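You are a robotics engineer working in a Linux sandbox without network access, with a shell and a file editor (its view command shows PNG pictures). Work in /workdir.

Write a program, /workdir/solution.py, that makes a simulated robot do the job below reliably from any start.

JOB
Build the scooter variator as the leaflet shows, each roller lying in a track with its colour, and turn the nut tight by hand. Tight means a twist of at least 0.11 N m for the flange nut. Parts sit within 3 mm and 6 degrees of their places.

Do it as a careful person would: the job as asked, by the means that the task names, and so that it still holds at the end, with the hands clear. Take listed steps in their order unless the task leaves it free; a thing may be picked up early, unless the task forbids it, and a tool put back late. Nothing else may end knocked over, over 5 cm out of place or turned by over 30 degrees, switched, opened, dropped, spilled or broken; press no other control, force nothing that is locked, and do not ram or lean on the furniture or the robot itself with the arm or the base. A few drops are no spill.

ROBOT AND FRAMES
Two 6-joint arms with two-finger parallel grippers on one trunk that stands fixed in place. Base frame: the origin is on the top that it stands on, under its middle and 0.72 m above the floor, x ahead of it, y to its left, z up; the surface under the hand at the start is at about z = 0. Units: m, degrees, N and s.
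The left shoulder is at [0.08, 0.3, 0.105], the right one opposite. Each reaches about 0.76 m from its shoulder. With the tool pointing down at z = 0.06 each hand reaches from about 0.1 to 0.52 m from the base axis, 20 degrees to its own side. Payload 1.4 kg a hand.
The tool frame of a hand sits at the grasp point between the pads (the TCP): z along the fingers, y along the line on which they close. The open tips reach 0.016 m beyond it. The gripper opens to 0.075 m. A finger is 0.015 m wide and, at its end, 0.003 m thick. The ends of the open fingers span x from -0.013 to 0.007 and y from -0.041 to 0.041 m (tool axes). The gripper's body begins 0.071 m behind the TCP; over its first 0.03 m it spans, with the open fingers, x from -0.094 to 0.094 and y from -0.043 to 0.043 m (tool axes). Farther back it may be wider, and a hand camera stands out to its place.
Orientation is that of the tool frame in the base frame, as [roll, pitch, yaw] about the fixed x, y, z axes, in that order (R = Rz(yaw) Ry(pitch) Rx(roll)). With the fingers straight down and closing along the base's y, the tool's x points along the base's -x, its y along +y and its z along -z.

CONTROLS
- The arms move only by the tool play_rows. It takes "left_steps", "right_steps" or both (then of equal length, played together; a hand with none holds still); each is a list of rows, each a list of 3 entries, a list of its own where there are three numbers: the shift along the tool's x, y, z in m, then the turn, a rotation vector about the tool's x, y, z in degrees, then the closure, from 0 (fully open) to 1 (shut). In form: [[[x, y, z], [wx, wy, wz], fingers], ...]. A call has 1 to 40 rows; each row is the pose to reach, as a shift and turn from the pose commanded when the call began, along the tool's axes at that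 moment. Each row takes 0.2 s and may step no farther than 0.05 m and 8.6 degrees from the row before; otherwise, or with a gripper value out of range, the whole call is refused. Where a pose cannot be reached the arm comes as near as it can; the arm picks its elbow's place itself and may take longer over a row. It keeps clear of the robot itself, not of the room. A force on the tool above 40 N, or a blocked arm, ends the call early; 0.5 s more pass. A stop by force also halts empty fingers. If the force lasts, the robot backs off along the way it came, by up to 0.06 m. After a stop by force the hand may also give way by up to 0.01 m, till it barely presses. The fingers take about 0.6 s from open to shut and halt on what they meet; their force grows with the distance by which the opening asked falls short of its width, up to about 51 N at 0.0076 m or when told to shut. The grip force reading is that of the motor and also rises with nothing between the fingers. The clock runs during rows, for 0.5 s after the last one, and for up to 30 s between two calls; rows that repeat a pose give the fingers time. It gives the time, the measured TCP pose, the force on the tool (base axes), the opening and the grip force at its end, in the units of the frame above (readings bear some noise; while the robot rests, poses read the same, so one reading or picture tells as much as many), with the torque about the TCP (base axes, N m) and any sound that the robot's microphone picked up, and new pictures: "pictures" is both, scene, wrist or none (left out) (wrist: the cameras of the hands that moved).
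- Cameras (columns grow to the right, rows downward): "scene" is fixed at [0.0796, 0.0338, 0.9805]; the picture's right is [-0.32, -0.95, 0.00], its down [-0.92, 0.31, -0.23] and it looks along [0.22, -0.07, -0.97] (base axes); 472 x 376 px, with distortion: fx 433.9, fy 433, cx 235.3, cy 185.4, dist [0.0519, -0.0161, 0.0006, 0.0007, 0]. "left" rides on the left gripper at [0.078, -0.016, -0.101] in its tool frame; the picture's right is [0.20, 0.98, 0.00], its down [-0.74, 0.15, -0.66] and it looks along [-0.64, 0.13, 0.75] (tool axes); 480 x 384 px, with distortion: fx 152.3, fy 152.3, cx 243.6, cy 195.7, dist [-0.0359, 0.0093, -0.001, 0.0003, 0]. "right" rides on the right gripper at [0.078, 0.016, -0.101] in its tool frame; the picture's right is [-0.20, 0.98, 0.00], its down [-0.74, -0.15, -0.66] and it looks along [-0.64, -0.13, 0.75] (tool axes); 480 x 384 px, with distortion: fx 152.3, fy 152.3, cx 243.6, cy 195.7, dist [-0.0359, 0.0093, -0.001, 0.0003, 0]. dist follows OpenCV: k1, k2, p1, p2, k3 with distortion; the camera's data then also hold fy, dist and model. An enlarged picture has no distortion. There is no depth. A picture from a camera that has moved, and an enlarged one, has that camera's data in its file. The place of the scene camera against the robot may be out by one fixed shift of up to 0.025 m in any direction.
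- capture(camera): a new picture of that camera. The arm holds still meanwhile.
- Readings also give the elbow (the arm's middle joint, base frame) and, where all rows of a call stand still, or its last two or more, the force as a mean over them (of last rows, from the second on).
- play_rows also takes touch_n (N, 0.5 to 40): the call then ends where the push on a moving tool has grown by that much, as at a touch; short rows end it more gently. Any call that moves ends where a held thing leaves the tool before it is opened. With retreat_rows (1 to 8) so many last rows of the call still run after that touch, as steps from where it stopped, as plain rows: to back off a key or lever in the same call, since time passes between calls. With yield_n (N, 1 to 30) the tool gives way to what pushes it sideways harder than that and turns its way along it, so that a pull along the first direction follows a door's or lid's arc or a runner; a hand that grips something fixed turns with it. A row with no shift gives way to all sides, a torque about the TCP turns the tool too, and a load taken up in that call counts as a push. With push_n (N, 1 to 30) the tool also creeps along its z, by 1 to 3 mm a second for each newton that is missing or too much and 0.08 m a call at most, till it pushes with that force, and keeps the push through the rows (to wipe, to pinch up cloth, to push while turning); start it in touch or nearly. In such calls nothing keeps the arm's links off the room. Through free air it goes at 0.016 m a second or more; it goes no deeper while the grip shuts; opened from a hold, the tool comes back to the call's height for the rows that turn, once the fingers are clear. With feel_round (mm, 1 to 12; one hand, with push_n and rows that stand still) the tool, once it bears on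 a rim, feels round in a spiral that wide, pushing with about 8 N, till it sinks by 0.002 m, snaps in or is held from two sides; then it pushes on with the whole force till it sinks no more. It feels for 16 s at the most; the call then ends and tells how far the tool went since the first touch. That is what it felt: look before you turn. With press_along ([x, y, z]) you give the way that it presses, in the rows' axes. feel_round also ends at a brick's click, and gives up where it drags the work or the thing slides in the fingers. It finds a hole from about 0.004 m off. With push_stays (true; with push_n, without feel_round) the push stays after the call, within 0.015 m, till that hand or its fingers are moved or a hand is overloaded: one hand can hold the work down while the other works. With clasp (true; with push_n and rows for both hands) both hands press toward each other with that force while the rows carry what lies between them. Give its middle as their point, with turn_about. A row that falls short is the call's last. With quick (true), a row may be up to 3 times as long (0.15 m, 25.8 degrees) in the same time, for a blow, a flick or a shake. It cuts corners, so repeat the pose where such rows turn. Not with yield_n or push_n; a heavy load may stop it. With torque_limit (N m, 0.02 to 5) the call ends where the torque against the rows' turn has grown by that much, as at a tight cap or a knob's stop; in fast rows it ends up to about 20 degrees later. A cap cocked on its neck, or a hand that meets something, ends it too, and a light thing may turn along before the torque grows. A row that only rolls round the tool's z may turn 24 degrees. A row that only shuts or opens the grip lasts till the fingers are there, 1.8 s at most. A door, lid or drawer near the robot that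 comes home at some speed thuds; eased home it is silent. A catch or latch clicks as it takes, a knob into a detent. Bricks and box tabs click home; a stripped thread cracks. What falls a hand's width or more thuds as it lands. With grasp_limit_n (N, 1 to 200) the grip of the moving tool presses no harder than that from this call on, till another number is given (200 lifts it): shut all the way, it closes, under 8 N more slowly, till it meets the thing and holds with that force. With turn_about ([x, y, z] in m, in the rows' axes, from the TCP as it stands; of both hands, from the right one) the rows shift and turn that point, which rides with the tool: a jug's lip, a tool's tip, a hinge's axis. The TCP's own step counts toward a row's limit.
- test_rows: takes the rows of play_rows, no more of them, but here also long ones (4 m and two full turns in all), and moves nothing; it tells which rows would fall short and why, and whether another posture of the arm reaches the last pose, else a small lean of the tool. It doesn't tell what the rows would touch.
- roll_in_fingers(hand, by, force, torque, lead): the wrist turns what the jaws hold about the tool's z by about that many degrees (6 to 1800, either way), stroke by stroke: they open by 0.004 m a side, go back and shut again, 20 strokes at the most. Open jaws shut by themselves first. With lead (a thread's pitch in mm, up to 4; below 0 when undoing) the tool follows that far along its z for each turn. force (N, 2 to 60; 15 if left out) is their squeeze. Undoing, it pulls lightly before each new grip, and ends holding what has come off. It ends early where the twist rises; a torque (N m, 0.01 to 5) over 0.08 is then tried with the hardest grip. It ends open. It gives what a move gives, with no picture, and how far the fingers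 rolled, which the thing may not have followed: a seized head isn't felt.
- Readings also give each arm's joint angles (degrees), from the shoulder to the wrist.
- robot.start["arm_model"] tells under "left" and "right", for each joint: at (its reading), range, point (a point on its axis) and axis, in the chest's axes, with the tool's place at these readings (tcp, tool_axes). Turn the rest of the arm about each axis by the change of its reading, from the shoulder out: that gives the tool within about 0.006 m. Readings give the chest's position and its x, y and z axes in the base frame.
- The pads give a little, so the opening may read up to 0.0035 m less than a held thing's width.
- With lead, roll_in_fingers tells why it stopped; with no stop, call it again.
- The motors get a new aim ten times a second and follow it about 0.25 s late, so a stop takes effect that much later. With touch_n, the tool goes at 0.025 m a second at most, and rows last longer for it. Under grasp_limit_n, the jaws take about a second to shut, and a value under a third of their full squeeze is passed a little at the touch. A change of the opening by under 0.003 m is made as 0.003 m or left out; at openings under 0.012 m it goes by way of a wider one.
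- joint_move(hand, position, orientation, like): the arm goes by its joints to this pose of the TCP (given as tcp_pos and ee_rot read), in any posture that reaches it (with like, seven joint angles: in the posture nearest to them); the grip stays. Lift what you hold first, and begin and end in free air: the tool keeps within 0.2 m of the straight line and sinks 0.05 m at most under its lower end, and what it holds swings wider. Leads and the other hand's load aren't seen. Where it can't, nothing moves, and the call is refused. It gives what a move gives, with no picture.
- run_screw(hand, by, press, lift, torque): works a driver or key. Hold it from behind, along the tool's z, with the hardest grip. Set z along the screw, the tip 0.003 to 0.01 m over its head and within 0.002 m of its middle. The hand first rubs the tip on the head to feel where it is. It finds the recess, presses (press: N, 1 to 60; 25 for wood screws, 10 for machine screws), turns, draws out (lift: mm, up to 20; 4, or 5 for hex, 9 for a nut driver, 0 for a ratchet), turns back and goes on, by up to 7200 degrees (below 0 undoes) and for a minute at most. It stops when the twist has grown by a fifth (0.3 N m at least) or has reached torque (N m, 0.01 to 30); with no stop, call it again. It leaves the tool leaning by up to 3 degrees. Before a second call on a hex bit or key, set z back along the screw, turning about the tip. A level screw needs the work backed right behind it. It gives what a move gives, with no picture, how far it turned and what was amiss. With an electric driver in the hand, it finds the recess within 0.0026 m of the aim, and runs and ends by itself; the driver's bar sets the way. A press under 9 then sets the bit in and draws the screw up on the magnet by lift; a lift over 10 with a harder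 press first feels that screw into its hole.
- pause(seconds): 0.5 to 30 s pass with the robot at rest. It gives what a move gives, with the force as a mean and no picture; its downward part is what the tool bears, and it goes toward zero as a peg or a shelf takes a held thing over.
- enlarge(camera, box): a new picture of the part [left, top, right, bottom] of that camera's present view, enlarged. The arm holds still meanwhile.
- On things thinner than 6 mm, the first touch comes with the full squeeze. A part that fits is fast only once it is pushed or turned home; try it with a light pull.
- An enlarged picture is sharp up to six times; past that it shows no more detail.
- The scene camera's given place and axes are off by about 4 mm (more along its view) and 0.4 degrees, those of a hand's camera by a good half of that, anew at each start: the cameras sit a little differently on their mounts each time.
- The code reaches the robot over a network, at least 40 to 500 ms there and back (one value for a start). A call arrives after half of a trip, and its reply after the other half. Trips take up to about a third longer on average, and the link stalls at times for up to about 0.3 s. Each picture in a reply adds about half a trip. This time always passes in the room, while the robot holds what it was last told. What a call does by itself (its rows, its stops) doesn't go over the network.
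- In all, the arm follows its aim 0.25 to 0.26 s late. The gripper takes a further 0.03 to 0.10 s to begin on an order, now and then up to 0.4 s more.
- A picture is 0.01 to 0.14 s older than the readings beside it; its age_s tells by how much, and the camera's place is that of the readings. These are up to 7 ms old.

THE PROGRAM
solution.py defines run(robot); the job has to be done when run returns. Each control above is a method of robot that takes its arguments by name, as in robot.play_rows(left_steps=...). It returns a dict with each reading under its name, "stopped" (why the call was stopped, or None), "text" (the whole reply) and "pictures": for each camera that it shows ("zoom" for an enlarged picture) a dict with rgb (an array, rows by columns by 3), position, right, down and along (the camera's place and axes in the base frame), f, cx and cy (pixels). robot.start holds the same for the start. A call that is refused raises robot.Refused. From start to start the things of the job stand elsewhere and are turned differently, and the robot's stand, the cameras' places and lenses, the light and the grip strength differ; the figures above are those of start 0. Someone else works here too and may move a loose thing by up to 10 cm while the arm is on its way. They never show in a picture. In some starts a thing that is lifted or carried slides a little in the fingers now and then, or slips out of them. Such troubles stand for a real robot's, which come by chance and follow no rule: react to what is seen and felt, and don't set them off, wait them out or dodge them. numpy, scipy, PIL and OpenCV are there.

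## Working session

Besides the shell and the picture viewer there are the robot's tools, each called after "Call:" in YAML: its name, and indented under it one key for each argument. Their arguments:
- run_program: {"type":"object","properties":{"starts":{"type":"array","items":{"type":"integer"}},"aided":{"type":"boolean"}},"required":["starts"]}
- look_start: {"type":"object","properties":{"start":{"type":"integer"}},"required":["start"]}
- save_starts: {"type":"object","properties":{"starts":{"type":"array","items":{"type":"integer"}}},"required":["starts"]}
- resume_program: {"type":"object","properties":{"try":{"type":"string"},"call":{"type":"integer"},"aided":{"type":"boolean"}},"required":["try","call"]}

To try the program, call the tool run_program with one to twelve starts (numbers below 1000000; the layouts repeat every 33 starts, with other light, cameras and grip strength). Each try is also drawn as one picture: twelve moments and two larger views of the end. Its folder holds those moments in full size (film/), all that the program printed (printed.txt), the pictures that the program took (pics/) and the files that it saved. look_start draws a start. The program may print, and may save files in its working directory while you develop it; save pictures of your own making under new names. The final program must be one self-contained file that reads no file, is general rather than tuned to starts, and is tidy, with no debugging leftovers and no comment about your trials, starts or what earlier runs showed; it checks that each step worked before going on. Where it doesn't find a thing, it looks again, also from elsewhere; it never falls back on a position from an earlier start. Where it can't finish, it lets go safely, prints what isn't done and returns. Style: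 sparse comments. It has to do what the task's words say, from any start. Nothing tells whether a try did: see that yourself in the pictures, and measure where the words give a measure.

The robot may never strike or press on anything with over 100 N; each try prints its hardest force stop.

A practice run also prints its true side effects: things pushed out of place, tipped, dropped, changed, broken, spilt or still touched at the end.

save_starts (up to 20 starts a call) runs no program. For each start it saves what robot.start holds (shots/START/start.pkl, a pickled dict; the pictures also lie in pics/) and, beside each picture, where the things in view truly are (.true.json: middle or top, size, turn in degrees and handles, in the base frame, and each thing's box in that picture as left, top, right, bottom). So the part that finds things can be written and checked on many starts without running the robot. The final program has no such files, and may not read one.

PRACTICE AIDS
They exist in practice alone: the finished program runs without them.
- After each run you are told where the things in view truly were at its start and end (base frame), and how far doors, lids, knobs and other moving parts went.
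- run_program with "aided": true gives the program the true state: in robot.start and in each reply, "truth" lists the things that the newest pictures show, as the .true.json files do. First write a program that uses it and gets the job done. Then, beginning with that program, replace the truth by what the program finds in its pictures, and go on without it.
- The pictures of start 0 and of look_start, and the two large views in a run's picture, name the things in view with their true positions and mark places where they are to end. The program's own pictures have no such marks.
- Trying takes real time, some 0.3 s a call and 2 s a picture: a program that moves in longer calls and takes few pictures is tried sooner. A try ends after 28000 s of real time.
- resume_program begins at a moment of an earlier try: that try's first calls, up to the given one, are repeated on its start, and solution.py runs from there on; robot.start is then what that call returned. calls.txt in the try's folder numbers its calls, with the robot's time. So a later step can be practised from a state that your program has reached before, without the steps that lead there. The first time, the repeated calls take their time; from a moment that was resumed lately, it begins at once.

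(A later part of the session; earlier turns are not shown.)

```bash
cd /workdir && cat src/60_job.py dev/wrap.py dev/lib.py dev/offline.py dev/mont.py
```

```text
# ---------------------------------------------------------------- handling

HOVER = 0.035
PLAY = 0.011
PINCH = shift(*TIP - 0.004 * Z)


def lean(tools):
    """Degrees by which each tool pose is off the vertical."""
    return np.arccos(np.clip(-tools[..., 2, 2], -1, 1)) / DEG


class Handler(Survey):
    """Takes parts up, keeps track of how they sit in the fingers and lets them go."""

    def table_costs(self, arm, tools, part):
        return self.room.costs(arm, tools, part.kind.width + PLAY, HOVER, part) + lean(tools) / 25

    def sight_part(self, arm, part):
        """Looks at a loose part from close by and corrects its pose."""
        kind = part.kind
        picture = arm.zoom(part.middle(), kind.radius + 0.02)
        fit = arm.locate(picture, kind.shape, part.pose @ turn(Z, [-8, 0, 8] if len(kind.turns) > 1 else [0]), 0.014)
        if fit is None or fit.share < 0.55:
            raise Setback(f"the {kind.name} is not where it was")
        before, part.pose = part.pose, self.resting(arm, kind, arm.camera() @ fit.pose)
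        dbg('table', kind.name, round(fit.share, 2), 'dz %.2f' % ((apply(arm.camera() @ fit.pose, kind.middle) - part.middle())[2] * 1e3), mmdeg(between(before, part.pose)))

    def pick(self, arm, part, hold):
        kind = part.kind
        arm.grip(kind.width + PLAY)
        self.travel(arm, arm.linkage().joints(shift(z=HOVER) @ part.pose @ hold))
        self.sight_part(arm, part)
        if not np.isfinite(self.table_costs(arm, (part.pose @ hold)[None], part)[0]):
            raise Setback(f"the {kind.name} has to be taken another way")
        clear = shift(z=apply(part.pose, kind.shape.points)[:, 2].max() + 0.005 - apply(part.pose @ hold, TIP)[2])
        arm.glide(clear @ part.pose @ hold)
        self.sight_part(arm, part)
        tool = part.pose @ hold
        arm.glide(clear @ tool)
        arm.settle(clear @ tool, TIP, 1 * MM)
        short = arm.lower(tool, TIP, 4 * MM)
        dbg('pick', kind.name, arm.name, 'short %.1f' % (short * 1e3), mmdeg(between(tool, arm.tool())))
        if short > 3 * MM:
            raise Setback(f"the fingers don't get down to the {kind.name}")
        arm.grip(kind.width - 0.009)
        arm.play([arm.aim] * 2)
        off = between(tool, arm.tool())
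        if abs(arm.opening - kind.width + 0.001) > 0.003:
            raise Setback(f"the fingers missed the {kind.name}")
        self.room.loose.remove(part)
        arm.grasped = inverse(hold @ motion(off * [1, 0, 1, 0, 1, 0]))
        arm.load = Part(kind, arm.grasped)
        arm.glide(shift(z=HOVER) @ tool)
        self.sight_load(arm)

    def sight_load(self, arm):
        """Measures how the part sits in the fingers, unless too little of it shows."""
        load, tool = arm.load, inverse(arm.linkage().mount)
        kind = load.kind
        picture = arm.zoom(apply(arm.tool() @ load.pose, kind.middle), kind.radius + 0.008)
        blockers = arm.blockers()[:1]
        whole = len(picture.outline(kind.shape, tool @ load.pose, blockers)[0])
        blockers.append((FIXTURE, inverse(arm.camera()) @ self.fixture(), 1 * MM))
        if len(picture.outline(kind.shape, tool @ load.pose, blockers)[0]) < 0.7 * whole:
            dbg('load hidden')
            return
        carry = adjoint(inverse(arm.grasped) @ PINCH)
        spin = spread(0, [0, 0, 4 * (kind in (SLEEVE, PLATE, SPACER))])
        tight = carry @ spread([1, 0.2, 0.8], [0.3, 1.5, 0.3]) @ carry.T + spin
        slack = carry @ spread([4, 0.2, 4], [0.3, 12, 0.3]) @ carry.T + spin
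        starts = tool @ PINCH @ turn(Y, np.arange(-24, 25, 6)) @ inverse(PINCH) @ load.pose
        starts = [tool @ load.pose] + [T for _, T, _ in search(picture, kind.shape, starts, 0.008, blockers)[:2]]
        fits = [Fit([picture], kind.shape, T, tool @ load.pose, slack, blockers, 8) for T in starts]
        fit = max(fits, key=lambda f: f.count * (1.15 if f is fits[0] else 1))
        if fit.share < 0.45:
            raise Setback(f"the {kind.name} can't be made out in the fingers")
        held = fit.fused(tool @ arm.grasped, tight, kind.radius)
        points = kind.shape.points
        astray = norm(picture.project(apply(held, points)) - picture.project(apply(fit.pose, points))).mean()
        raw = mmdeg(between(PINCH, inverse(tool) @ fit.pose @ inverse(arm.grasped) @ PINCH))
        eye = unit(apply(tool @ arm.grasped, kind.middle))
        depth = (apply(fit.pose, kind.middle) - apply(tool @ arm.grasped, kind.middle)) @ eye
        load.pose = inverse(tool) @ held
        dbg('load', kind.name, round(fit.share, 2), fit.count, fits.index(fit), 'depth %.2f' % (depth * 1e3), 'astray %.1f' % astray, 'raw', raw,
            'fused', mmdeg(between(PINCH, load.pose @ inverse(arm.grasped) @ PINCH)))

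    def release(self, arm, rise):
        kind, tool = arm.load.kind, arm.tool()
        arm.glide(tool)
        arm.load = None
        arm.grip(kind.width + 0.005)
        arm.glide(shift(z=rise) @ tool)

    def set_down(self, arm, place):
        kind = arm.load.kind
        self.travel(arm, arm.linkage().joints(shift(z=HOVER) @ place @ inverse(arm.load.pose)))
        self.sight_load(arm)
        tool = place @ inverse(arm.load.pose)
        arm.glide(shift(z=0.008) @ tool)
        arm.lower(shift(z=-0.005) @ tool, TIP, lag=7 * MM)
        self.room.loose.append(Part(kind, self.resting(arm, kind, arm.tool() @ arm.load.pose)))
        self.release(arm, HOVER)


# ---------------------------------------------------------------- the job

class Builder(Handler):
    def free_seats(self, kind):
        order = np.argsort(-self.dots)
        seats = TRACK_SEATS[order[:3]] if kind is RED else TRACK_SEATS[order[3:]] if kind is GREEN else SEATS[kind]
        taken = [part.pose[:3, 3] for part in self.room.built if part.kind is kind]
        return np.array([seat for seat in seats if all(norm(seat[:3, 3] - place) > 0.012 for place in taken)])

    def seat_costs(self, arm, kind, holds):
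        """The free seats in all their symmetries, and the cost of each with each grasp."""
        seats = (self.free_seats(kind)[:, None] @ kind.symmetries).reshape(-1, 4, 4)
        tools = shift(z=kind.drop) @ self.fixture() @ seats[:, None] @ holds
        return seats, self.room.costs(arm, tools, kind.width + 0.005, kind.rise) + lean(tools) / 25

    def direct(self, part, onward):
        """The cheapest way from the table to a seat: cost, arm, part, grasp and no stop between."""
        costs = np.array([onward[arm] + self.table_costs(arm, part.pose @ part.kind.grasps, part) for arm in self.arms])
        side, hold = np.unravel_index(costs.argmin(), costs.shape)
        return costs.min(), self.arms[side], part, part.kind.grasps[hold], None

    def free_spots(self, part):
        """Places of bare table, well clear of everything, the nearest to the part's way first."""
        size = 2 * int((part.kind.radius + 0.012) / CELL) + 1
        wide = cv2.erode(self.bare.astype(np.uint8), cv2.getStructuringElement(cv2.MORPH_ELLIPSE, (size, size)))
        spots = GRID[::15, ::15][wide[::15, ::15] > 0]
        gaps = np.min([solid.distance(spots) for solid in self.room.solids(skip=part, parked=True)], 0)
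        spots = spots[(gaps > part.kind.radius + 0.025) & (spots[:, 0] > 0.1)] * [1, 1, 0]
        way = norm(spots - part.middle()) + 2 * norm(spots - self.fixture()[:3, 3])
        return spots[np.argsort(way)]

    def relay(self, part, onward):
        """A way by a stop on the table, where the part is taken anew."""
        kind, best = part.kind, (np.inf,)
        taking = {arm: self.table_costs(arm, part.pose @ kind.grasps, part) for arm in self.arms}
        for spot in self.free_spots(part)[:60:2]:
            for place in shift(*spot) @ kind.turns[::3]:
                self.room.loose.remove(part)
                rest = self.direct(Part(kind, place), onward)[0]
                self.room.loose.append(part)
                for arm in self.arms:
                    holds = np.isfinite(taking[arm])
                    if rest < best[0] and holds.any():
                        places = place @ kind.symmetries
                        costs = self.table_costs(arm, places[:, None] @ kind.grasps[holds], part) + taking[arm][holds]
                        i, j = np.unravel_index(costs.argmin(), costs.shape)
                        if max(rest, costs.min()) < best[0]:
                            best = max(rest, costs.min()), arm, part, kind.grasps[holds][j], places[i]
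            if best[0] < 4:
                break
        return best

    def plan(self, kind):
        parts = [part for part in self.room.loose if part.kind is kind]
        onward = {arm: self.seat_costs(arm, kind, kind.grasps)[1].min(0) for arm in self.arms}
        best = min((self.direct(part, onward) for part in parts), key=lambda way: way[0])
        if best[0] > 6:
            best = min([best] + [self.relay(part, onward) for part in parts[:1]], key=lambda way: way[0] + 2 * (way is not best))
        if not np.isfinite(best[0]):
            raise Setback(f"the {kind.name} is out of reach")
        dbg('plan', kind.name, '%.1f' % best[0], best[1].name, 'lean', lean(best[2].pose @ best[3]).round(), 'relay', best[4] is not None and best[4][:2, 3])
        return best[1:]

    def look_at_fixture(self, arm):
        fixture = self.sight_fixture(arm, arm.zoom(apply(self.fixture(), 0.055 * Z), 0.08))
        if fixture is None:
            raise Setback("the fixture can't be made out")
        return fixture

    def aim_at(self, arm, seat):
        """The tool's pose that puts the held part into the seat, by what the camera shows now."""
        self.sight_load(arm)
        goal, held, axis = self.look_at_fixture(arm) @ seat, arm.load.pose, arm.load.kind.axis
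        return goal @ turn(axis, between(goal, arm.tool() @ held)[3:] @ axis / DEG) @ inverse(held)

    def insert(self, arm):
        kind = arm.load.kind
        seats, costs = self.seat_costs(arm, kind, inverse(arm.load.pose)[None])
        if not np.isfinite(costs.min()):
            raise Setback(f"the {kind.name} can't reach its seat as it is held")
        seat = seats[costs.argmin()]
        self.travel(arm, arm.linkage().joints(shift(z=kind.drop + kind.rise) @ self.fixture() @ seat @ inverse(arm.load.pose)))
        for attempt in range(4):
            tool = self.aim_at(arm, seat)
            foot, above = arm.load.pose[:3, 3], shift(z=kind.mouth + 0.003) @ tool
            miss = arm.miss(above, foot)[0]
            dbg('aim', kind.name, miss * 1e3, between(above, arm.tool())[3:] / DEG, arm.q.round())
            if attempt and norm(miss[:2]) < 0.7 * MM and norm(between(above, arm.tool())[3:]) < 1.5 * DEG:
                break
            arm.glide(above)
            arm.settle(above, foot, 0.4 * MM)
        short = arm.lower(shift(z=max(kind.drop, kind.mouth - 0.006)) @ tool, foot)
        dbg('entered', kind.name, '%.1f' % (short * 1e3), *[m * 1e3 for m in arm.miss(tool, foot)])
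        short = arm.press(shift(z=kind.drop or -0.003) @ tool, foot, 0.018)
        dbg('lowered', kind.name, '%.1f' % (short * 1e3), *[m * 1e3 for m in arm.miss(tool, foot)])
        return seat, tool

    def sight_seated(self, arm, kind, seat):
        """The part's pose in the fixture's frame, or None where it doesn't show at its seat or over it."""
        seen = inverse(arm.camera()) @ self.look_at_fixture(arm)
        blockers = arm.blockers() + [(FIXTURE, seen, 0.3 * MM)] + self.built_blockers(seen)
        picture = arm.zoom(apply(self.fixture() @ seat, 2 * kind.middle), kind.radius + 0.012)
        starts = seen @ pose(at=np.arange(-3, 16, 1.5)[:, None] * MM * Z) @ seat
        doubt = spread([3, 0.7, 3], 3) if kind.rest else spread([0.5, 0.5, 3], [1.5, 1.5, 3])
        fits = [Fit([picture], kind.shape, T, T, doubt, blockers) for _, _, T in search(picture, kind.shape, starts, 0.001, blockers)[:3]]
        fit = max(fits, key=lambda f: f.share, default=None)
        if fit: dbg('seated', kind.name, round(fit.share, 2), fit.count, mmdeg(between(seat, inverse(seen) @ fit.pose)), (inverse(seen) @ fit.pose)[:3, 3] * 1e3)
        return inverse(seen) @ fit.pose if fit and fit.share > 0.5 else None

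    def install(self, kind):
        for _ in range(5):
            try:
                arm, part, hold, stop = self.plan(kind)
                self.pick(arm, part, hold)
            except Setback as setback:
                dbg('SETBACK', setback)
                if 'slipped' in str(setback): raise
                arm.grip(kind.width + PLAY)
                arm.follow([self.room.raised(arm, arm.q, 0.03)])
                self.take_stock()
                continue
            checkpoint(self)
            if stop is None:
                break
            self.set_down(arm, stop)
        seat, tool = self.insert(arm)
        self.release(arm, kind.rise if kind is not SLEEVE else 0.03)
        if kind is not NUT:
            self.sight_seated(arm, kind, seat)
            self.room.built.append(Part(kind, seat))
        return arm

    def sight_nut(self, arm):
        """The fixture's pose as the camera shows it, and the nut's height and turn in it."""
        fixture = self.look_at_fixture(arm)
        seen = inverse(arm.camera()) @ fixture
        blockers = arm.blockers() + [(FIXTURE, seen, 0.3 * MM)]
        picture = arm.zoom(apply(fixture, 0.092 * Z), 0.025)
        starts = (seen @ pose(at=np.arange(79, 97, 1.5)[:, None] * MM * Z)[:, None] @ NUT.turns).reshape(-1, 4, 4)
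        fits = [Fit([picture], NUT.shape, T, T, spread([0.3, 0.3, 2], [2, 2, 8]), blockers)
                for _, _, T in search(picture, NUT.shape, starts, 0.001, blockers)[:3]]
        fit = max(fits, key=lambda f: f.share, default=None)
        if fit is None or fit.share < 0.55:
            raise Setback("the nut can't be made out on the shaft")
        T = inverse(seen) @ fit.pose
        dbg('NUT', round(fit.share, 2), T[:3, 3] * 1e3, 'yaw %.1f' % wrap(heading(T[:3, 0]), 60), 'tilt %.1f' % angle(T[:3, 2], Z))
        return fixture, T[2, 3], heading(T[:3, 0])

    def choose_stroke(self, height, yaw):
        """The arm, its grasp with the nut at yaw 0, and the yaws at which a stroke begins and ends."""
        options = []
        for sweep in 120, 60:
            yaws = yaw + np.arange(0, 360, 60)[:, None] - np.arange(-5, sweep + 6, (sweep + 10) / 4)
            tools = self.fixture() @ shift(z=height) @ turn(Z, yaws)[:, :, None] @ NUT.grasps[::6]
            for arm in self.arms:
                costs = (self.room.costs(arm, tools, 0.03, 0.015) + lean(tools) / 12).max(1) + 120 / sweep
                i, j = np.unravel_index(costs.argmin(), costs.shape)
                options.append((costs.min(), arm, shift(z=0.8 * MM) @ NUT.grasps[::6][j], yaw + 60 * i, yaw + 60 * i - sweep))
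        best = min(options, key=lambda option: option[0])
        dbg('stroke', [round(o[0], 1) for o in options], best[1].name, lean(best[2]), best[3:])
        if not np.isfinite(best[0]):
            raise Trouble("no arm has room to turn the nut")
        return best[1:]

    def tighten(self, arm):
        fixture, height, yaw = self.sight_nut(arm)
        arm, hold, begin, end = self.choose_stroke(height, yaw)

        def postures(yaws, lift=0.0):
            return arm.linkage().joints(fixture @ shift(z=height + lift) @ turn(Z, yaws) @ hold)

        arm.grip(0.03)
        self.travel(arm, postures(begin, 0.015))
        at, snug = begin, False
        for _ in range(60):
            fixture, height, yaw = self.sight_nut(arm)
            yaw = begin + wrap(yaw - begin, 60)
            if leeway(postures(yaw)) < 0:
                yaw -= 60
            if snug and height < NUT_HOME:
                return arm.glide(shift(z=0.015) @ arm.tool())
            arm.play(postures(np.linspace(at, yaw, 9)[1:], 1 * MM))
            arm.settle(arm.linkage().tool(postures(yaw)), TIP, 0.8 * MM)
            arm.grip(0.006)
            start = arm.q
            reply = arm.play(postures(np.linspace(yaw, end, 31)[1:], -3 * MM), torque_limit=0.25)
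            at = end if not reply["stopped"] else yaw - (arm.q[5] - start[5])
            at = yaw + wrap(heading((inverse(fixture) @ arm.tool() @ inverse(hold))[:3, 0]) - yaw + 60) - 60
            dbg('stroke', arm.opening, arm.twist, at, end)
            if reply["stopped"]:
                for extra in np.arange(2, 25, 1.5):
                    arm.play([postures(at - extra)] * 2)
                    dbg('twist', extra, arm.twist, arm.q[5], arm.aim[5] - arm.q[5])
                    snug = arm.twist > 0.35
                    if snug:
                        break
            arm.glide(shift(z=1 * MM) @ arm.tool())
            arm.grip(0.03)
        raise Trouble("the nut doesn't get tight")


NUT_HOME = 82 * MM


def run(robot):
    builder = Builder(robot)
    builder.begin()
    dbg('dots', builder.dots, [k.name for k in builder.missing()])
    for kind, count in STOCK.items():
        for _ in range(count):
            arm = builder.install(kind)
            checkpoint(builder)
    builder.tighten(arm)
    for arm in builder.arms:
        builder.park(arm)
    dbg('DONE')


# ======== development only
import pickle, time, os
np.set_printoptions(precision=2, suppress=True, linewidth=170)
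_Fit = Fit.__init__
FITS = []
def _overlay(pic, shape, T, bl, label):
    P, N = pic.outline(shape, T, bl)
    im = ((pic.rgb / 255).clip(0, 1) ** .7 * 255).astype(np.uint8)
    if len(P):
        uv = pic.project(apply(T, P)); _, o, w = pic.match(shape, T, bl, 1.5)
        for p, oo, ww in zip(uv, o, w):
            cv2.circle(im, tuple(np.round(p * 16).astype(int)), 9, (255, 255, 0) if ww > .1 and abs(oo) < 1 else (255, 0, 255), -1, cv2.LINE_AA, 4)
    im = np.ascontiguousarray(im[::-1, ::-1]); cv2.putText(im, label, (3, 14), 0, .5, (255, 255, 255), 1)
    return im
def _init(self, pictures, shape, start, prior, covariance, blockers=(), reach=6):
    _Fit(self, pictures, shape, start, prior, covariance, blockers, reach)
    name = next((k.name for k in STOCK if k.shape is shape), 'fixture' if shape is FIXTURE else 'other')
    self.n = len(FITS); FITS.append(name)
    os.makedirs('fits', exist_ok=True)
    cv2.imwrite(f'fits/{self.n:03d}.jpg', _overlay(pictures[0], shape, self.pose, blockers, f'{self.n} {name} {self.share:.2f} {self.count}')[..., ::-1])
    LOG.append(f'fit {self.n} {name} share {self.share:.2f} n {self.count} moved {between(prior, self.pose) * np.r_[[1e3] * 3, [1 / DEG] * 3]}')
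Fit.__init__ = _init
class _Log(list):
    def append(self, s):
        with open('log.txt', 'a') as f: f.write(s + '\n')
LOG = _Log()
def dbg(*a): LOG.append(' '.join(str(x) for x in a))
def mmdeg(s): return np.asarray(s) * np.r_[[1e3] * 3, [1 / DEG] * 3]
NCALL = [0]
class _P(pickle.Pickler):
    def persistent_id(self, o):
        if isinstance(o, _Robot): return 'robot'
        if isinstance(o, Kind): return o.name
        if isinstance(o, (Chart, Picture)) and getattr(o, 'keep', 0) == 0 and isinstance(o, Chart): return 'none'
    def reducer_override(self, o):
        if type(o).__name__ in globals() and type(o) is globals()[type(o).__name__] and hasattr(o, '__dict__') and not isinstance(o, (type, Rotation)):
            d = {k: v for k, v in o.__dict__.items() if k not in ('wide', 'channels', 'rgb', 'slopes')}
            return dict, ({'__cls': type(o).__name__},), None, None, iter(d.items())
        return NotImplemented
def restore(blob, robot):
    import io
    class U(pickle.Unpickler):
        def persistent_load(self, n): return robot if n == 'robot' else None if n == 'none' else next(k for k in STOCK if k.name == n)
    memo = {}
    def back(o):
        if isinstance(o, dict) and '__cls' in o:
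            if id(o) not in memo:
                memo[id(o)] = n = object.__new__(globals()[o['__cls']]); n.__dict__.update({k: back(v) for k, v in o.items() if k != '__cls'})
            return memo[id(o)]
        if isinstance(o, (list, tuple)):
            if id(o) not in memo: memo[id(o)] = type(o)(back(v) for v in o)
            return memo[id(o)]
        return o
    raw = U(io.BytesIO(blob)).load()
    return back(raw)
def checkpoint(builder):
    os.makedirs('ck', exist_ok=True)
    with open(f'ck/{NCALL[0]}.pkl', 'wb') as f: _P(f).dump(builder)
    dbg('CHECK calls', NCALL[0], 'built', len(builder.room.built), 'cpu', round(time.process_time()))
class _Robot:
    def __init__(self, robot): self._r = robot; self.start = robot.start; self.Refused = robot.Refused
    def __getattr__(self, name):
        f = getattr(self._r, name)
        def call(**k):
            r = f(**k); NCALL[0] += 1
            if r.get('stopped') or 'sound' in str(list(r)) or name == 'roll_in_fingers': dbg('CALL', NCALL[0], name, r.get('stopped'), '|', r['text'][:200 + 900 * (name == 'roll_in_fingers')].replace('\n', ' '), [(a, b) for a, b in r.items() if 'sound' in a])
            return r
        return call
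_run = run
def run(robot):
    try: _run(_Robot(robot))
    except Exception as e:
        import traceback; dbg(traceback.format_exc()); print('FAILED', repr(e)); robot.pause(seconds=3); robot.capture(camera='scene')
import glob,pickle,sys,json,os
sys.path.insert(0,'/workdir/dev')
from mont import mont
for _f in sorted(glob.glob('/workdir/src/*.py')): exec(compile(open(_f).read(),_f,'exec'))
np.set_printoptions(precision=3,suppress=True,linewidth=170)
def overlay(pic,items,scale=2,crop=None,flip=True,gamma=.7):
    im=cv2.resize(((pic.rgb/255).clip(0,1)**gamma*255).astype(np.uint8),None,fx=scale,fy=scale,interpolation=cv2.INTER_CUBIC)
    for it in items:
        shape,T=it[:2]; bl=it[2] if len(it)>2 else ()
        P,N=pic.outline(shape,T,bl)
        if not len(P): continue
        uv=pic.project(apply(T,P)); _,o,w=pic.match(shape,T,bl,1.5)
        for p,oo,ww in zip(uv,o,w):
            cv2.circle(im,tuple(np.round(((p+.5)*scale-.5)*16).astype(int)),20,(255,255,0) if ww>.1 and abs(oo)<1 else (255,0,255),-1,cv2.LINE_AA,4)
    if crop is not None:
        c,h=crop; c=np.clip(np.array(c)*scale,h*scale,np.array(im.shape[1::-1])-h*scale).astype(int); h=int(h*scale); im=im[c[1]-h:c[1]+h,c[0]-h:c[0]+h]
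    return np.ascontiguousarray(im[::-1,::-1]) if flip else im
def calibrate(build,p,free,obs,rounds=(4,3,2,2,1.5),fixedpose=False,sig=1.5):
    """obs: list of dict(pic,T,prior,cov,bl). Alternates pose fits with a Schur step on the sizes."""
    p=dict(p);p0=dict(p)
    for reach in rounds:
        counts=[]; orig=Shape._samples
        def rec(self,l):
            t=orig(self,l); counts.append(t); return t
        Shape._samples=rec; S=build(p); alt=[]
        for k in free:
            it=iter(counts); Shape._samples=lambda self,l: next(it); alt.append(build({**p,k:p[k]+.01}))
        Shape._samples=orig
        H=np.eye(len(free))/sig**2; g=np.array([p0[k]-p[k] for k in free])/sig**2; res=[]
        for o in obs:
            f=Fit([o['pic']],S,o['T'],o['prior'],o['cov'],o.get('bl',()),reach); o['T']=T=f.pose; o['fit']=f; pic=o['pic']
            P,N=pic.outline(S,T,o.get('bl',())); 
            if not len(P): continue
            J,off,w=pic.match(S,T,o.get('bl',()),reach); eye=inverse(T)[:3,3]; allP=S.edges(eye)[0]
            from scipy.spatial import cKDTree
            idx=cKDTree(allP).query(P)[1]
            B=np.array([((a.edges(eye)[0][idx]-P)*J[:,:3]).sum(1)/.01 for a in alt]).T
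            w=w/.5**2; A=J.T@(J*w[:,None])+np.linalg.inv(o['cov']); C=J.T@(B*w[:,None]); gp=J.T@(w*off)+np.linalg.inv(o['cov'])@between(T,o['prior'])
            H+=B.T@(B*w[:,None])-C.T@np.linalg.solve(A,C); g+=B.T@(w*off)-C.T@np.linalg.solve(A,gp); res.append(np.sqrt((w*off**2).sum()/(w.sum()+1e-9)))
        d=np.linalg.solve(H,g)
        for k,x in zip(free,d): p[k]=float(p[k]+x)
    sd=np.sqrt(np.diag(np.linalg.inv(H)))
    print('rms',np.mean(res).round(2),'share',np.round([o['fit'].share for o in obs],2))
    print(', '.join(f'{k}={p[k]:.2f}'+(f'(±{s:.1f})' if s>.15 else '') for k,s in zip(free,sd)))
    return p
def finger0(side):
    s=Shape(1)
    s.hull([[x,side*y,z] for x,y,z in [(7,0,16),(-4,0,16),(7,2.5,16),(-4,2.5,16),(7,0,-65),(-75,0,-65),(7,8,-8),(-25,8,-8)]])
    s.hull([[x,side*y,z] for x,y,z in [(7,0,-8),(-25,0,-8),(7,8,-8),(-25,8,-8),(7,0,-65),(-90,0,-65),(7,35,-65),(-90,35,-65)]])
    return s
def readT(r,h): return pose(Rotation.from_euler('xyz',r[h+'_ee_rot'],degrees=True).as_matrix(),r[h+'_tcp_pos'])
exec(open('/workdir/dev/lib.py').read())
import time
def dbg(*a): pass
NAMES={'long steel sleeve':SLEEVE,'red roller':RED,'green roller':GREEN,'notched ramp plate':PLATE,'white slide piece':PIECE,'short black spacer':SPACER,'flange nut':NUT}
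class R: pass
def truth(s):
    out={}
    for f in glob.glob(f'/workdir/shots/{s}/pics/*.true.json'):
        for t in json.load(open(f))['things']: out[(t['name'],tuple(t['centre']))]=t
    return list(out.values())
if __name__=='__main__':
    for s in range(33): print(s,len([t for t in truth(s) if t['name'] in NAMES]),end='; ')
import sys
from PIL import Image, ImageDraw
def mont(files,out,cols=3,scale=1,labels=None):
    ims=[Image.open(f).convert('RGB') if isinstance(f,str) else Image.fromarray(f) for f in files]
    if scale!=1: ims=[i.resize((int(i.width*scale),int(i.height*scale)),Image.LANCZOS) for i in ims]
    w=max(i.width for i in ims);h=max(i.height for i in ims)
    rows=(len(ims)+cols-1)//cols
    M=Image.new('RGB',(w*cols,h*rows))
    for k,i in enumerate(ims):
        d=ImageDraw.Draw(i); d.text((3,3),str(labels[k]) if labels else (files[k][-28:] if isinstance(files[k],str) else str(k)),fill=(255,255,0))
        M.paste(i,((k%cols)*w,(k//cols)*h))
    M.save(out)
if __name__=='__main__':
    mont(sys.argv[4:],sys.argv[1],int(sys.argv[2]),float(sys.argv[3]))
```

```bash
cd /workdir && ls runs | tail -12; ls runs/019_start10; for s in 8 10; do echo == $s; grep -n -B8 -A2 SETBACK runs/019_start$s/log.txt | cut -c1-200 | head -90; done
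```

```text
016_start3
016_start5
017_start0
018_start0
019_start10
019_start11
019_start2
019_start4
019_start6
019_start7
019_start8
019_start9
calls.txt
ck
film
film.png
fits
log.txt
pics
printed.txt
solution.py
== 8
369-fit 237 slide piece share 0.80 n 95 moved [-0.58  0.27  1.66  0.6   0.1   1.04]
370-fit 238 slide piece share 0.65 n 84 moved [ 0.5   0.32  3.67  0.94 -5.92  1.06]
371-fit 239 slide piece share 0.80 n 95 moved [-0.58  0.27  0.16  0.6   0.1   1.04]
372-seated slide piece 0.8 95 [-0.58  0.27  0.16  0.6   0.1   1.04] [20.53 36.09 57.86]
373-CHECK calls 464 built 9 cpu 63
374-plan slide piece 2.2 left lean 10.0 relay False
375-fit 240 slide piece share 0.27 n 34 moved [-0.84 -0.65 -0.44 -0.18 -0.07  4.72]
376-fit 241 slide piece share 0.19 n 24 moved [ 0.1  -0.36  0.17  0.06  0.   -0.55]
377:SETBACK the slide piece is not where it was
378-fit 242 sleeve share 0.24 n 52 moved [-0.18  0.48 -0.83 -0.89  0.74 -0.  ]
379-fit 243 slide piece share 0.88 n 161 moved [-1.4  -0.1  -1.86  0.15 -0.01  3.91]
--
446-fit 310 slide piece share 0.67 n 140 moved [-2.04 13.38 -4.87 -0.39  0.99  5.66]
447-fit 311 slide piece share 0.63 n 130 moved [ 1.87 14.62  7.03  0.59 -0.75 -4.04]
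448-fit 312 spacer share 0.20 n 33 moved [-1.45 -7.2   1.98 -0.12 -0.14 -0.01]
449-fit 313 nut share 0.36 n 71 moved [ 7.72 19.03 -8.25 -0.36  1.03  5.81]
450-fit 314 nut share 0.36 n 73 moved [ 24.21  36.2  -17.83  -1.26   0.76  -4.39]
451-plan slide piece 2.1 left lean 0.0 relay False
452-fit 315 slide piece share 0.24 n 33 moved [-0.12 -0.56  0.25 -0.1  -0.15 -4.02]
453-fit 316 slide piece share 0.31 n 46 moved [-0.15 -0.64  0.7  -0.23 -1.01 -0.93]
454:SETBACK the slide piece is not where it was
455-fit 317 sleeve share 0.24 n 52 moved [ 2.49  0.8  -5.53 -1.08  0.19 -0.01]
456-fit 318 slide piece share 0.89 n 162 moved [-1.49 -0.09 -1.96  0.17  0.01  3.95]
--
517-fit 379 slide piece share 0.61 n 126 moved [  0.31 -12.42   6.65   0.62  -1.66   5.46]
518-fit 380 slide piece share 0.38 n 78 moved [-0.34 -1.71 -2.9  -0.28 -0.39 -4.55]
519-fit 381 spacer share 0.23 n 41 moved [ 0.58  2.67 -0.86 -0.45  0.05  0.  ]
520-fit 382 nut share 0.32 n 63 moved [ 1.45  3.61 -2.28 -0.42 -0.28  6.66]
521-fit 383 nut share 0.44 n 87 moved [ 6.73  9.77 -6.15 -0.51  0.31 -2.72]
522-plan slide piece 2.1 left lean 0.0 relay False
523-fit 384 slide piece share 0.47 n 81 moved [ 0.68 -0.15 -0.43 -0.82 -2.09  0.01]
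524-fit 385 slide piece share 0.25 n 42 moved [-0.64 -0.06  1.04  0.    1.04  1.04]
525:SETBACK the slide piece is not where it was
526-fit 386 sleeve share 0.28 n 62 moved [ 1.55  0.02 -1.36 -2.14 -1.11 -0.01]
527-fit 387 slide piece share 0.88 n 161 moved [-1.54 -0.09 -2.03  0.15  0.01  3.96]
--
594-fit 454 slide piece share 0.63 n 131 moved [ 1.79 15.11  6.99 -0.58 -0.77 -3.89]
595-fit 455 slide piece share 0.67 n 140 moved [-2.03 13.39 -5.16  0.41  0.9   5.89]
596-fit 456 spacer share 0.29 n 48 moved [ -4.72 -16.15   6.01   0.24  -0.09  -0.01]
597-fit 457 nut share 0.34 n 66 moved [ 8.66 20.18 -8.12 -0.25  0.89  5.82]
598-fit 458 nut share 0.42 n 84 moved [11.46 16.49 -7.5  -0.24  0.86 -3.83]
599-plan slide piece 2.1 left lean 0.0 relay False
600-fit 459 slide piece share 0.24 n 34 moved [ 0.14 -0.47 -0.09  0.05 -0.7   0.08]
601-fit 460 slide piece share 0.25 n 34 moved [ 0.56  0.64 -0.14 -0.14 -1.11 -0.92]
602:SETBACK the slide piece is not where it was
603-fit 461 sleeve share 0.24 n 53 moved [-1.52 -0.59  3.52 -1.11 -0.69  0.  ]
604-fit 462 slide piece share 0.88 n 160 moved [-1.36 -0.1  -1.8   0.15 -0.02  3.96]
--
671-fit 529 slide piece share 0.69 n 146 moved [-1.51 11.65 -4.97 -0.41  0.76  5.77]
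672-fit 530 slide piece share 0.35 n 68 moved [ 0.21  0.07  0.2   0.24 -0.21  5.17]
673-fit 531 spacer share 0.22 n 36 moved [ 0.03 -0.25 -1.55 -0.46  0.   -0.  ]
674-fit 532 nut share 0.40 n 80 moved [10.31 15.61 -7.08 -0.23  0.73 -4.15]
675-fit 533 nut share 0.25 n 46 moved [  3.61   6.45  -2.12   0.05   0.49 -10.12]
676-plan slide piece 2.1 left lean 0.0 relay False
677-fit 534 slide piece share 0.26 n 35 moved [ 0.68 -0.56 -1.02 -0.5   0.34 -2.53]
678-fit 535 slide piece share 0.28 n 40 moved [ 0.25  0.48  0.05 -0.07 -0.73 -0.8 ]
679:SETBACK the slide piece is not where it was
680-fit 536 sleeve share 0.30 n 67 moved [-0.87 -0.49  0.54 -0.7   0.68 -0.  ]
681-fit 537 slide piece share 0.89 n 162 moved [-1.37 -0.1  -1.8   0.16 -0.01  3.94]
== 10
134-fit 133 slide piece share 0.43 n 77 moved [ 2.    2.74 -1.72  0.76  0.07  1.33]
135-fit 134 slide piece share 0.36 n 64 moved [-0.44 -0.06  0.11 -1.02  0.65  0.21]
136-fit 135 spacer share 0.32 n 58 moved [ 0.61  0.14  0.37 -0.51 -0.28  0.01]
137-fit 136 nut share 0.94 n 182 moved [-0.17  0.84  0.81 -0.09 -0.07  3.85]
138-fit 137 nut share 0.94 n 182 moved [-0.81  1.3   0.8  -0.09 -0.06 -6.13]
139-dots [ 5.   -4.54  4.82 -7.    7.9  -8.92] []
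140-plan sleeve 1.7 right lean 0.0 relay False
141-fit 138 sleeve share 0.14 n 21 moved [-1.53 -1.2  -2.3  -0.21  1.07  0.03]
142:SETBACK the sleeve is not where it was
143-fit 139 red roller share 0.46 n 96 moved [-0.5  -0.63 -0.79 -1.03  0.   -0.52]
144-fit 140 red roller share 0.61 n 142 moved [-0.72  0.07 -1.62  0.46 -0.   -5.25]
--
309-fit 277 red roller share 0.71 n 121 moved [ 0.78 -0.02 -2.25 -0.44  0.   -1.48]
310-fit 278 red roller share 0.72 n 123 moved [-0.05  0.1   1.15 -0.05 -0.   -2.26]
311-fit 279 red roller share 0.77 n 132 moved [ 0.33  0.01 -0.79 -0.28  0.   -1.79]
312-seated red roller 0.77 132 [ 0.33  0.01  0.71 -0.28  0.   -1.79] [ -0.01 -24.67  53.71]
313-CHECK calls 214 built 2 cpu 47
314-plan red roller 1.8 right lean 0.0 relay False
315-fit 280 red roller share 0.17 n 27 moved [-0.02 -0.11 -0.28 -0.42 -0.   -1.41]
316-fit 281 red roller share 0.22 n 22 moved [ 0.2  -0.87  0.2  -0.   -0.02 -7.  ]
317:SETBACK the red roller is not where it was
318-fit 282 red roller share 0.54 n 116 moved [-0.99  0.13 -0.94 -1.02  0.    0.33]
319-fit 283 red roller share 0.62 n 145 moved [-4.73  0.42 -3.25  0.42 -0.   -5.28]
--
439-fit 391 red roller share 0.47 n 82 moved [ 1.82 -0.37 -2.88  1.28  0.    1.11]
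440-fit 392 red roller share 0.58 n 94 moved [ 1.45 -0.4  -2.88  1.8   0.    1.25]
441-fit 393 red roller share 0.64 n 114 moved [-1.95  0.38  2.76 -1.6  -0.   -1.69]
442-seated red roller 0.64 114 [-1.95  0.38 -0.24 -1.6  -0.   -1.69] [-23.15  13.81  52.76]
443-CHECK calls 280 built 3 cpu 60
444-plan red roller 1.8 right lean 0.0 relay False
445-fit 394 red roller share 0.29 n 54 moved [-0.   -0.13 -0.22  0.14  0.02 -6.61]
446-fit 395 red roller share 0.22 n 19 moved [ 0.13 -0.62  0.27 -0.01 -0.02  1.84]
447:SETBACK the red roller is not where it was
448-fit 396 red roller share 0.53 n 115 moved [-0.96  0.22 -1.01 -0.93  0.    0.48]
449-fit 397 red roller share 0.60 n 140 moved [-3.21  0.05 -2.3   0.43 -0.   -5.24]
--
532-fit 480 slide piece share 0.40 n 72 moved [ 3.19  4.54 -4.33 -1.04  0.35  0.86]
533-fit 481 slide piece share 0.34 n 61 moved [-0.74 -0.03  0.98  0.71  0.09  0.47]
534-fit 482 spacer share 0.42 n 76 moved [-1.98  5.44  4.05 -2.03 -2.11  0.01]
535-fit 483 nut share 0.93 n 181 moved [ 0.69 -0.91 -0.81  0.03  0.22  3.87]
536-fit 484 nut share 0.93 n 181 moved [-0.25 -0.6  -0.81  0.04  0.21 -6.12]
537-plan red roller 1.8 right lean 0.0 relay False
538-fit 485 red roller share 0.26 n 48 moved [ 0.46  0.12 -1.57 -0.01  0.12 -6.03]
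539-fit 486 red roller share 0.15 n 10 moved [-1.98  0.55  0.92  0.15 -0.07  5.1 ]
540:SETBACK the red roller is not where it was
541-fit 487 red roller share 0.53 n 114 moved [-1.24  0.2  -1.3  -0.96  0.    0.48]
542-fit 488 red roller share 0.65 n 150 moved [-0.68 -0.09 -2.15  0.49 -0.   -5.22]
--
625-fit 571 slide piece share 0.42 n 75 moved [ 3.34  3.88 -3.91 -1.45  0.09  1.27]
626-fit 572 slide piece share 0.33 n 59 moved [ 0.64  0.61 -1.03 -1.33  0.41 -0.74]
627-fit 573 spacer share 0.30 n 54 moved [ 0.02  0.63  0.94 -0.51 -0.13  0.01]
628-fit 574 nut share 0.94 n 182 moved [ 0.17  0.24 -0.15  0.01  0.11  4.06]
629-fit 575 nut share 0.94 n 182 moved [-0.09 -0.39 -0.15  0.02  0.11 -5.93]
630-plan red roller 1.8 right lean 0.0 relay False
631-fit 576 red roller share 0.20 n 37 moved [-2.89  0.7   5.3   1.1  -0.36  2.5 ]
632-fit 577 red roller share 0.24 n 21 moved [ 0.17  0.11  1.19  0.16 -0.09  1.19]
633:SETBACK the red roller is not where it was
634-fit 578 red roller share 0.53 n 114 moved [-0.95  0.21 -0.93 -0.96  0.    0.41]
635-fit 579 red roller share 0.60 n 140 moved [-2.51  0.07 -2.92  0.6  -0.   -4.97]
--
718-fit 662 slide piece share 0.41 n 74 moved [ 3.21  3.82 -3.83 -1.36  0.12  0.83]
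719-fit 663 slide piece share 0.37 n 67 moved [ 4.88  3.3  -4.91 -0.22  0.83 -0.13]
720-fit 664 spacer share 0.31 n 57 moved [ 0.37  0.46  0.55 -0.2  -0.1   0.01]
721-fit 665 nut share 0.93 n 181 moved [ 0.32  0.19 -0.18  0.07  0.01  3.86]
722-fit 666 nut share 0.93 n 181 moved [-0.43  0.58 -0.17  0.07  0.   -6.12]
723-plan red roller 1.8 right lean 0.0 relay False
724-fit 667 red roller share 0.18 n 18 moved [ 1.22 -0.34 -1.62 -0.16  0.15 -0.69]
725-fit 668 red roller share 0.26 n 49 moved [ 0.88  0.08  1.12 -0.34 -0.13 -5.79]
726:SETBACK the red roller is not where it was
727-fit 669 red roller share 0.53 n 115 moved [-1.3   0.2  -1.33 -1.    0.    0.39]
728-fit 670 red roller share 0.56 n 129 moved [-4.43  0.48 -4.9   0.48 -0.   -5.17]
--
813-fit 755 slide piece share 0.41 n 73 moved [ 4.03  4.72 -4.85 -1.22 -0.05  0.88]
814-fit 756 slide piece share 0.34 n 60 moved [ 0.72 -1.76 -1.19 -0.02  0.33 -0.14]
815-fit 757 spacer share 0.38 n 69 moved [-0.29  0.7   1.13 -0.24  0.23  0.01]
816-fit 758 nut share 0.93 n 181 moved [ 0.42 -1.38 -1.11  0.09  0.2   3.71]
817-fit 759 nut share 0.93 n 181 moved [ 0.17 -1.44 -1.11  0.09  0.19 -6.28]
818-plan red roller 1.9 right lean 0.0 relay False
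819-fit 760 red roller share 0.28 n 52 moved [-1.34  0.11  0.5  -0.04 -0.04 -6.34]
820-fit 761 red roller share 0.17 n 13 moved [-1.51  0.67 -0.03 -0.07  0.    0.6 ]
821:SETBACK the red roller is not where it was
822-fit 762 red roller share 0.52 n 113 moved [-1.29  0.2  -1.37 -0.98  0.    0.42]
823-fit 763 red roller share 0.57 n 132 moved [-1.75  0.23 -2.18  0.4  -0.   -5.45]
```

View /workdir/start0/pics/000_scene.png

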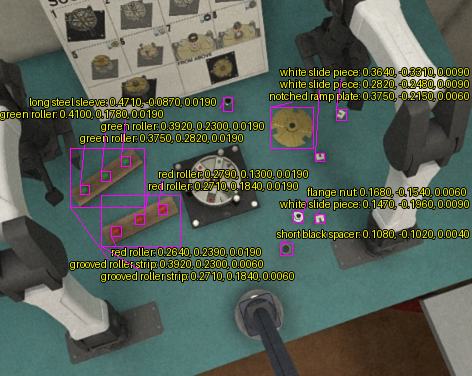

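```bash
cd /workdir && export OMP_NUM_THREADS=1; python dev/mont.py view/z.png 3 1 runs/019_start10/fits/{138,280,394,282,283,284}.jpg runs/019_start8/fits/{315,384,459}.jpg; cat runs/019_start10/printed.txt | head -30; sed -n 1,60p runs/019_start10/log.txt | cut -c1-150
```

```text
FAILED AttributeError("'NoneType' object has no attribute 'kind'")
fit 0 other share 0.95 n 169 moved [-1.88 -2.89  2.57 -0.    0.19 -0.11]
fit 1 other share 0.98 n 203 moved [-0.02  0.06 -0.54 -0.04 -0.2   0.08]
fit 2 other share 0.89 n 152 moved [-4.13 -2.21 -0.52  0.26  0.21  0.04]
fit 3 other share 0.98 n 200 moved [ 0.12 -0.04 -0.8   0.02 -0.21 -0.08]
fit 4 fixture share 0.83 n 1276 moved [ 0.58 -1.11 -1.48 -0.6   0.31 -0.56]
fit 5 fixture share 0.69 n 1070 moved [-0.85  1.41 -1.87  0.61 -0.24 -0.52]
fit 6 fixture share 0.73 n 1116 moved [ 1.3  -1.93 -0.7  -0.66  0.39  4.01]
fit 7 fixture share 0.72 n 1100 moved [ 0.77 -1.52 -0.13 -0.47  0.34 -5.13]
fit 8 fixture share 0.65 n 1007 moved [ 0.44  0.43  0.93 -0.11 -0.59 -0.57]
fit 9 fixture share 0.64 n 1010 moved [ 1.51  0.4   1.11  0.56  0.16 -0.59]
fit 10 fixture share 0.49 n 651 moved [22.89 27.02 -6.44  2.42  0.36 -0.75]
fit 11 fixture share 0.39 n 423 moved [19.74  9.61  5.38  1.45  0.62 -1.67]
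fit 12 fixture share 0.77 n 824 moved [25.83  6.7  -8.36  2.28  0.44 -0.95]
fit 13 fixture share 0.66 n 686 moved [ 2.84 -1.2   4.15 -0.77 -0.47 -0.02]
fit 14 fixture share 0.54 n 602 moved [-3.19 -0.49 -0.74  0.19  0.14 -0.23]
fit 15 fixture share 0.72 n 732 moved [-2.49  0.03  0.63  0.04  0.24 -0.32]
fit 16 fixture share 0.60 n 765 moved [ 0.72 -0.32 -0.64  0.03 -0.12 -0.02]
fit 17 fixture share 0.86 n 1336 moved [-8.26 -4.29 -5.65 -1.78  1.53  2.45]
fit 18 fixture share 0.72 n 890 moved [ 2.57  0.04  2.23 -0.02  0.11  0.04]
fit 19 fixture share 0.75 n 1003 moved [ 0.04 -1.01  0.65  0.15  0.18 -0.13]
fit 20 fixture share 0.74 n 971 moved [-1.95  0.14  0.93 -0.12  0.28  0.1 ]
fit 21 fixture share 0.74 n 962 moved [ 0.61  1.04  0.95  0.17 -0.19  0.07]
fit 22 fixture share 0.77 n 902 moved [ 1.19  0.04 -0.38 -0.07 -0.16 -0.12]
fit 23 fixture share 0.83 n 1105 moved [ 1.    0.23 -0.86  0.21 -0.01 -0.02]
fit 24 red roller share 0.52 n 112 moved [-0.73  0.19 -1.   -0.99  0.    0.43]
fit 25 red roller share 0.38 n 88 moved [-1.04  0.08 -1.33  0.77 -0.01 -5.24]
fit 26 red roller share 0.66 n 152 moved [ 0.62 -0.02 -0.2   0.46 -0.   -4.98]
fit 27 red roller share 0.58 n 117 moved [ 1.52  0.43  0.69  0.48 -0.    2.26]
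fit 28 red roller share 0.50 n 104 moved [2.23 0.24 1.42 0.72 0.01 2.45]
fit 29 red roller share 0.39 n 69 moved [ 1.4   0.37  0.43 -0.12  0.01 -1.72]
fit 30 green roller share 0.70 n 148 moved [ 0.38 -0.21 -1.02  0.09  0.01  1.26]
fit 31 green roller share 0.71 n 149 moved [-0.25 -0.57 -1.03  0.09  0.   -8.73]
fit 32 green roller share 0.67 n 140 moved [-1.07  0.34  1.35  0.3  -0.01  1.4 ]
fit 33 green roller share 0.66 n 138 moved [-1.32 -0.29  0.11  0.14 -0.01 10.71]
fit 34 green roller share 0.74 n 156 moved [ 0.79 -0.47 -0.61  0.04  0.01  1.23]
fit 35 green roller share 0.74 n 156 moved [-0.4  -0.2  -0.62  0.04  0.   -8.76]
fit 36 ramp plate share 0.91 n 434 moved [ 0.43 -0.88 -0.25  0.07  0.09 -2.35]
fit 37 ramp plate share 0.77 n 365 moved [ 0.44  0.18  0.08  0.11  0.   -2.36]
fit 38 sleeve share 0.26 n 58 moved [-5.44  6.45  9.05 -2.1  -0.97 -0.02]
fit 39 slide piece share 0.36 n 66 moved [ 3.5   0.01 -2.73  0.58  0.63  0.94]
fit 40 slide piece share 0.25 n 50 moved [-0.45 -0.15  1.36  1.   -0.42 -5.12]
fit 41 spacer share 0.95 n 176 moved [ 1.51 -2.6  -2.31 -0.01 -0.15  0.  ]
fit 42 nut share 0.27 n 54 moved [ -0.2    0.39   0.5   -0.53  -0.58 -14.09]
fit 43 nut share 0.27 n 54 moved [-0.93  1.82  0.73 -0.48 -0.45 20.54]
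fit 44 sleeve share 0.23 n 50 moved [-2.93  5.05  7.73 -0.98 -0.02 -0.02]
fit 45 slide piece share 0.90 n 167 moved [-1.95 -1.01 -2.44  0.   -0.09 -3.18]
fit 46 slide piece share 0.90 n 167 moved [-1.22 -1.85 -2.43  0.01 -0.08  6.81]
fit 47 spacer share 0.29 n 56 moved [-4.04  6.97  9.27 -1.07 -0.84 -0.02]
fit 48 nut share 0.25 n 51 moved [-1.99 -6.64 -7.51  0.73  0.46 15.57]
fit 49 nut share 0.30 n 60 moved [-0.49  1.71  0.45  0.43  0.92  0.41]
fit 50 sleeve share 0.26 n 57 moved [ 4.38 -8.21 -7.5   1.41  0.37  0.03]
fit 51 slide piece share 0.81 n 145 moved [ 1.61  2.98 -2.68 -0.05 -0.19 -3.47]
fit 52 slide piece share 0.81 n 145 moved [ 1.06  3.21 -2.67 -0.04 -0.19  6.52]
fit 53 spacer share 0.32 n 58 moved [ 3.87 -5.72 -3.42  0.04 -0.23  0.02]
fit 54 nut share 0.32 n 62 moved [-0.4  -2.34 -1.3  -0.37  0.05  0.69]
fit 55 nut share 0.31 n 61 moved [ 0.82 -1.73 -1.97 -0.35  0.04 10.63]
fit 56 sleeve share 0.27 n 59 moved [ 1.16 -0.54 -1.68  0.55 -0.25  0.02]
fit 57 slide piece share 0.81 n 160 moved [-0.22 -0.47  0.31  0.05 -0.25  1.54]
fit 58 slide piece share 0.86 n 170 moved [  0.39   2.79  -2.08   0.03  -0.13 -10.36]
fit 59 spacer share 0.31 n 57 moved [-2.48  4.27  3.57 -1.69 -1.32 -0.01]
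```

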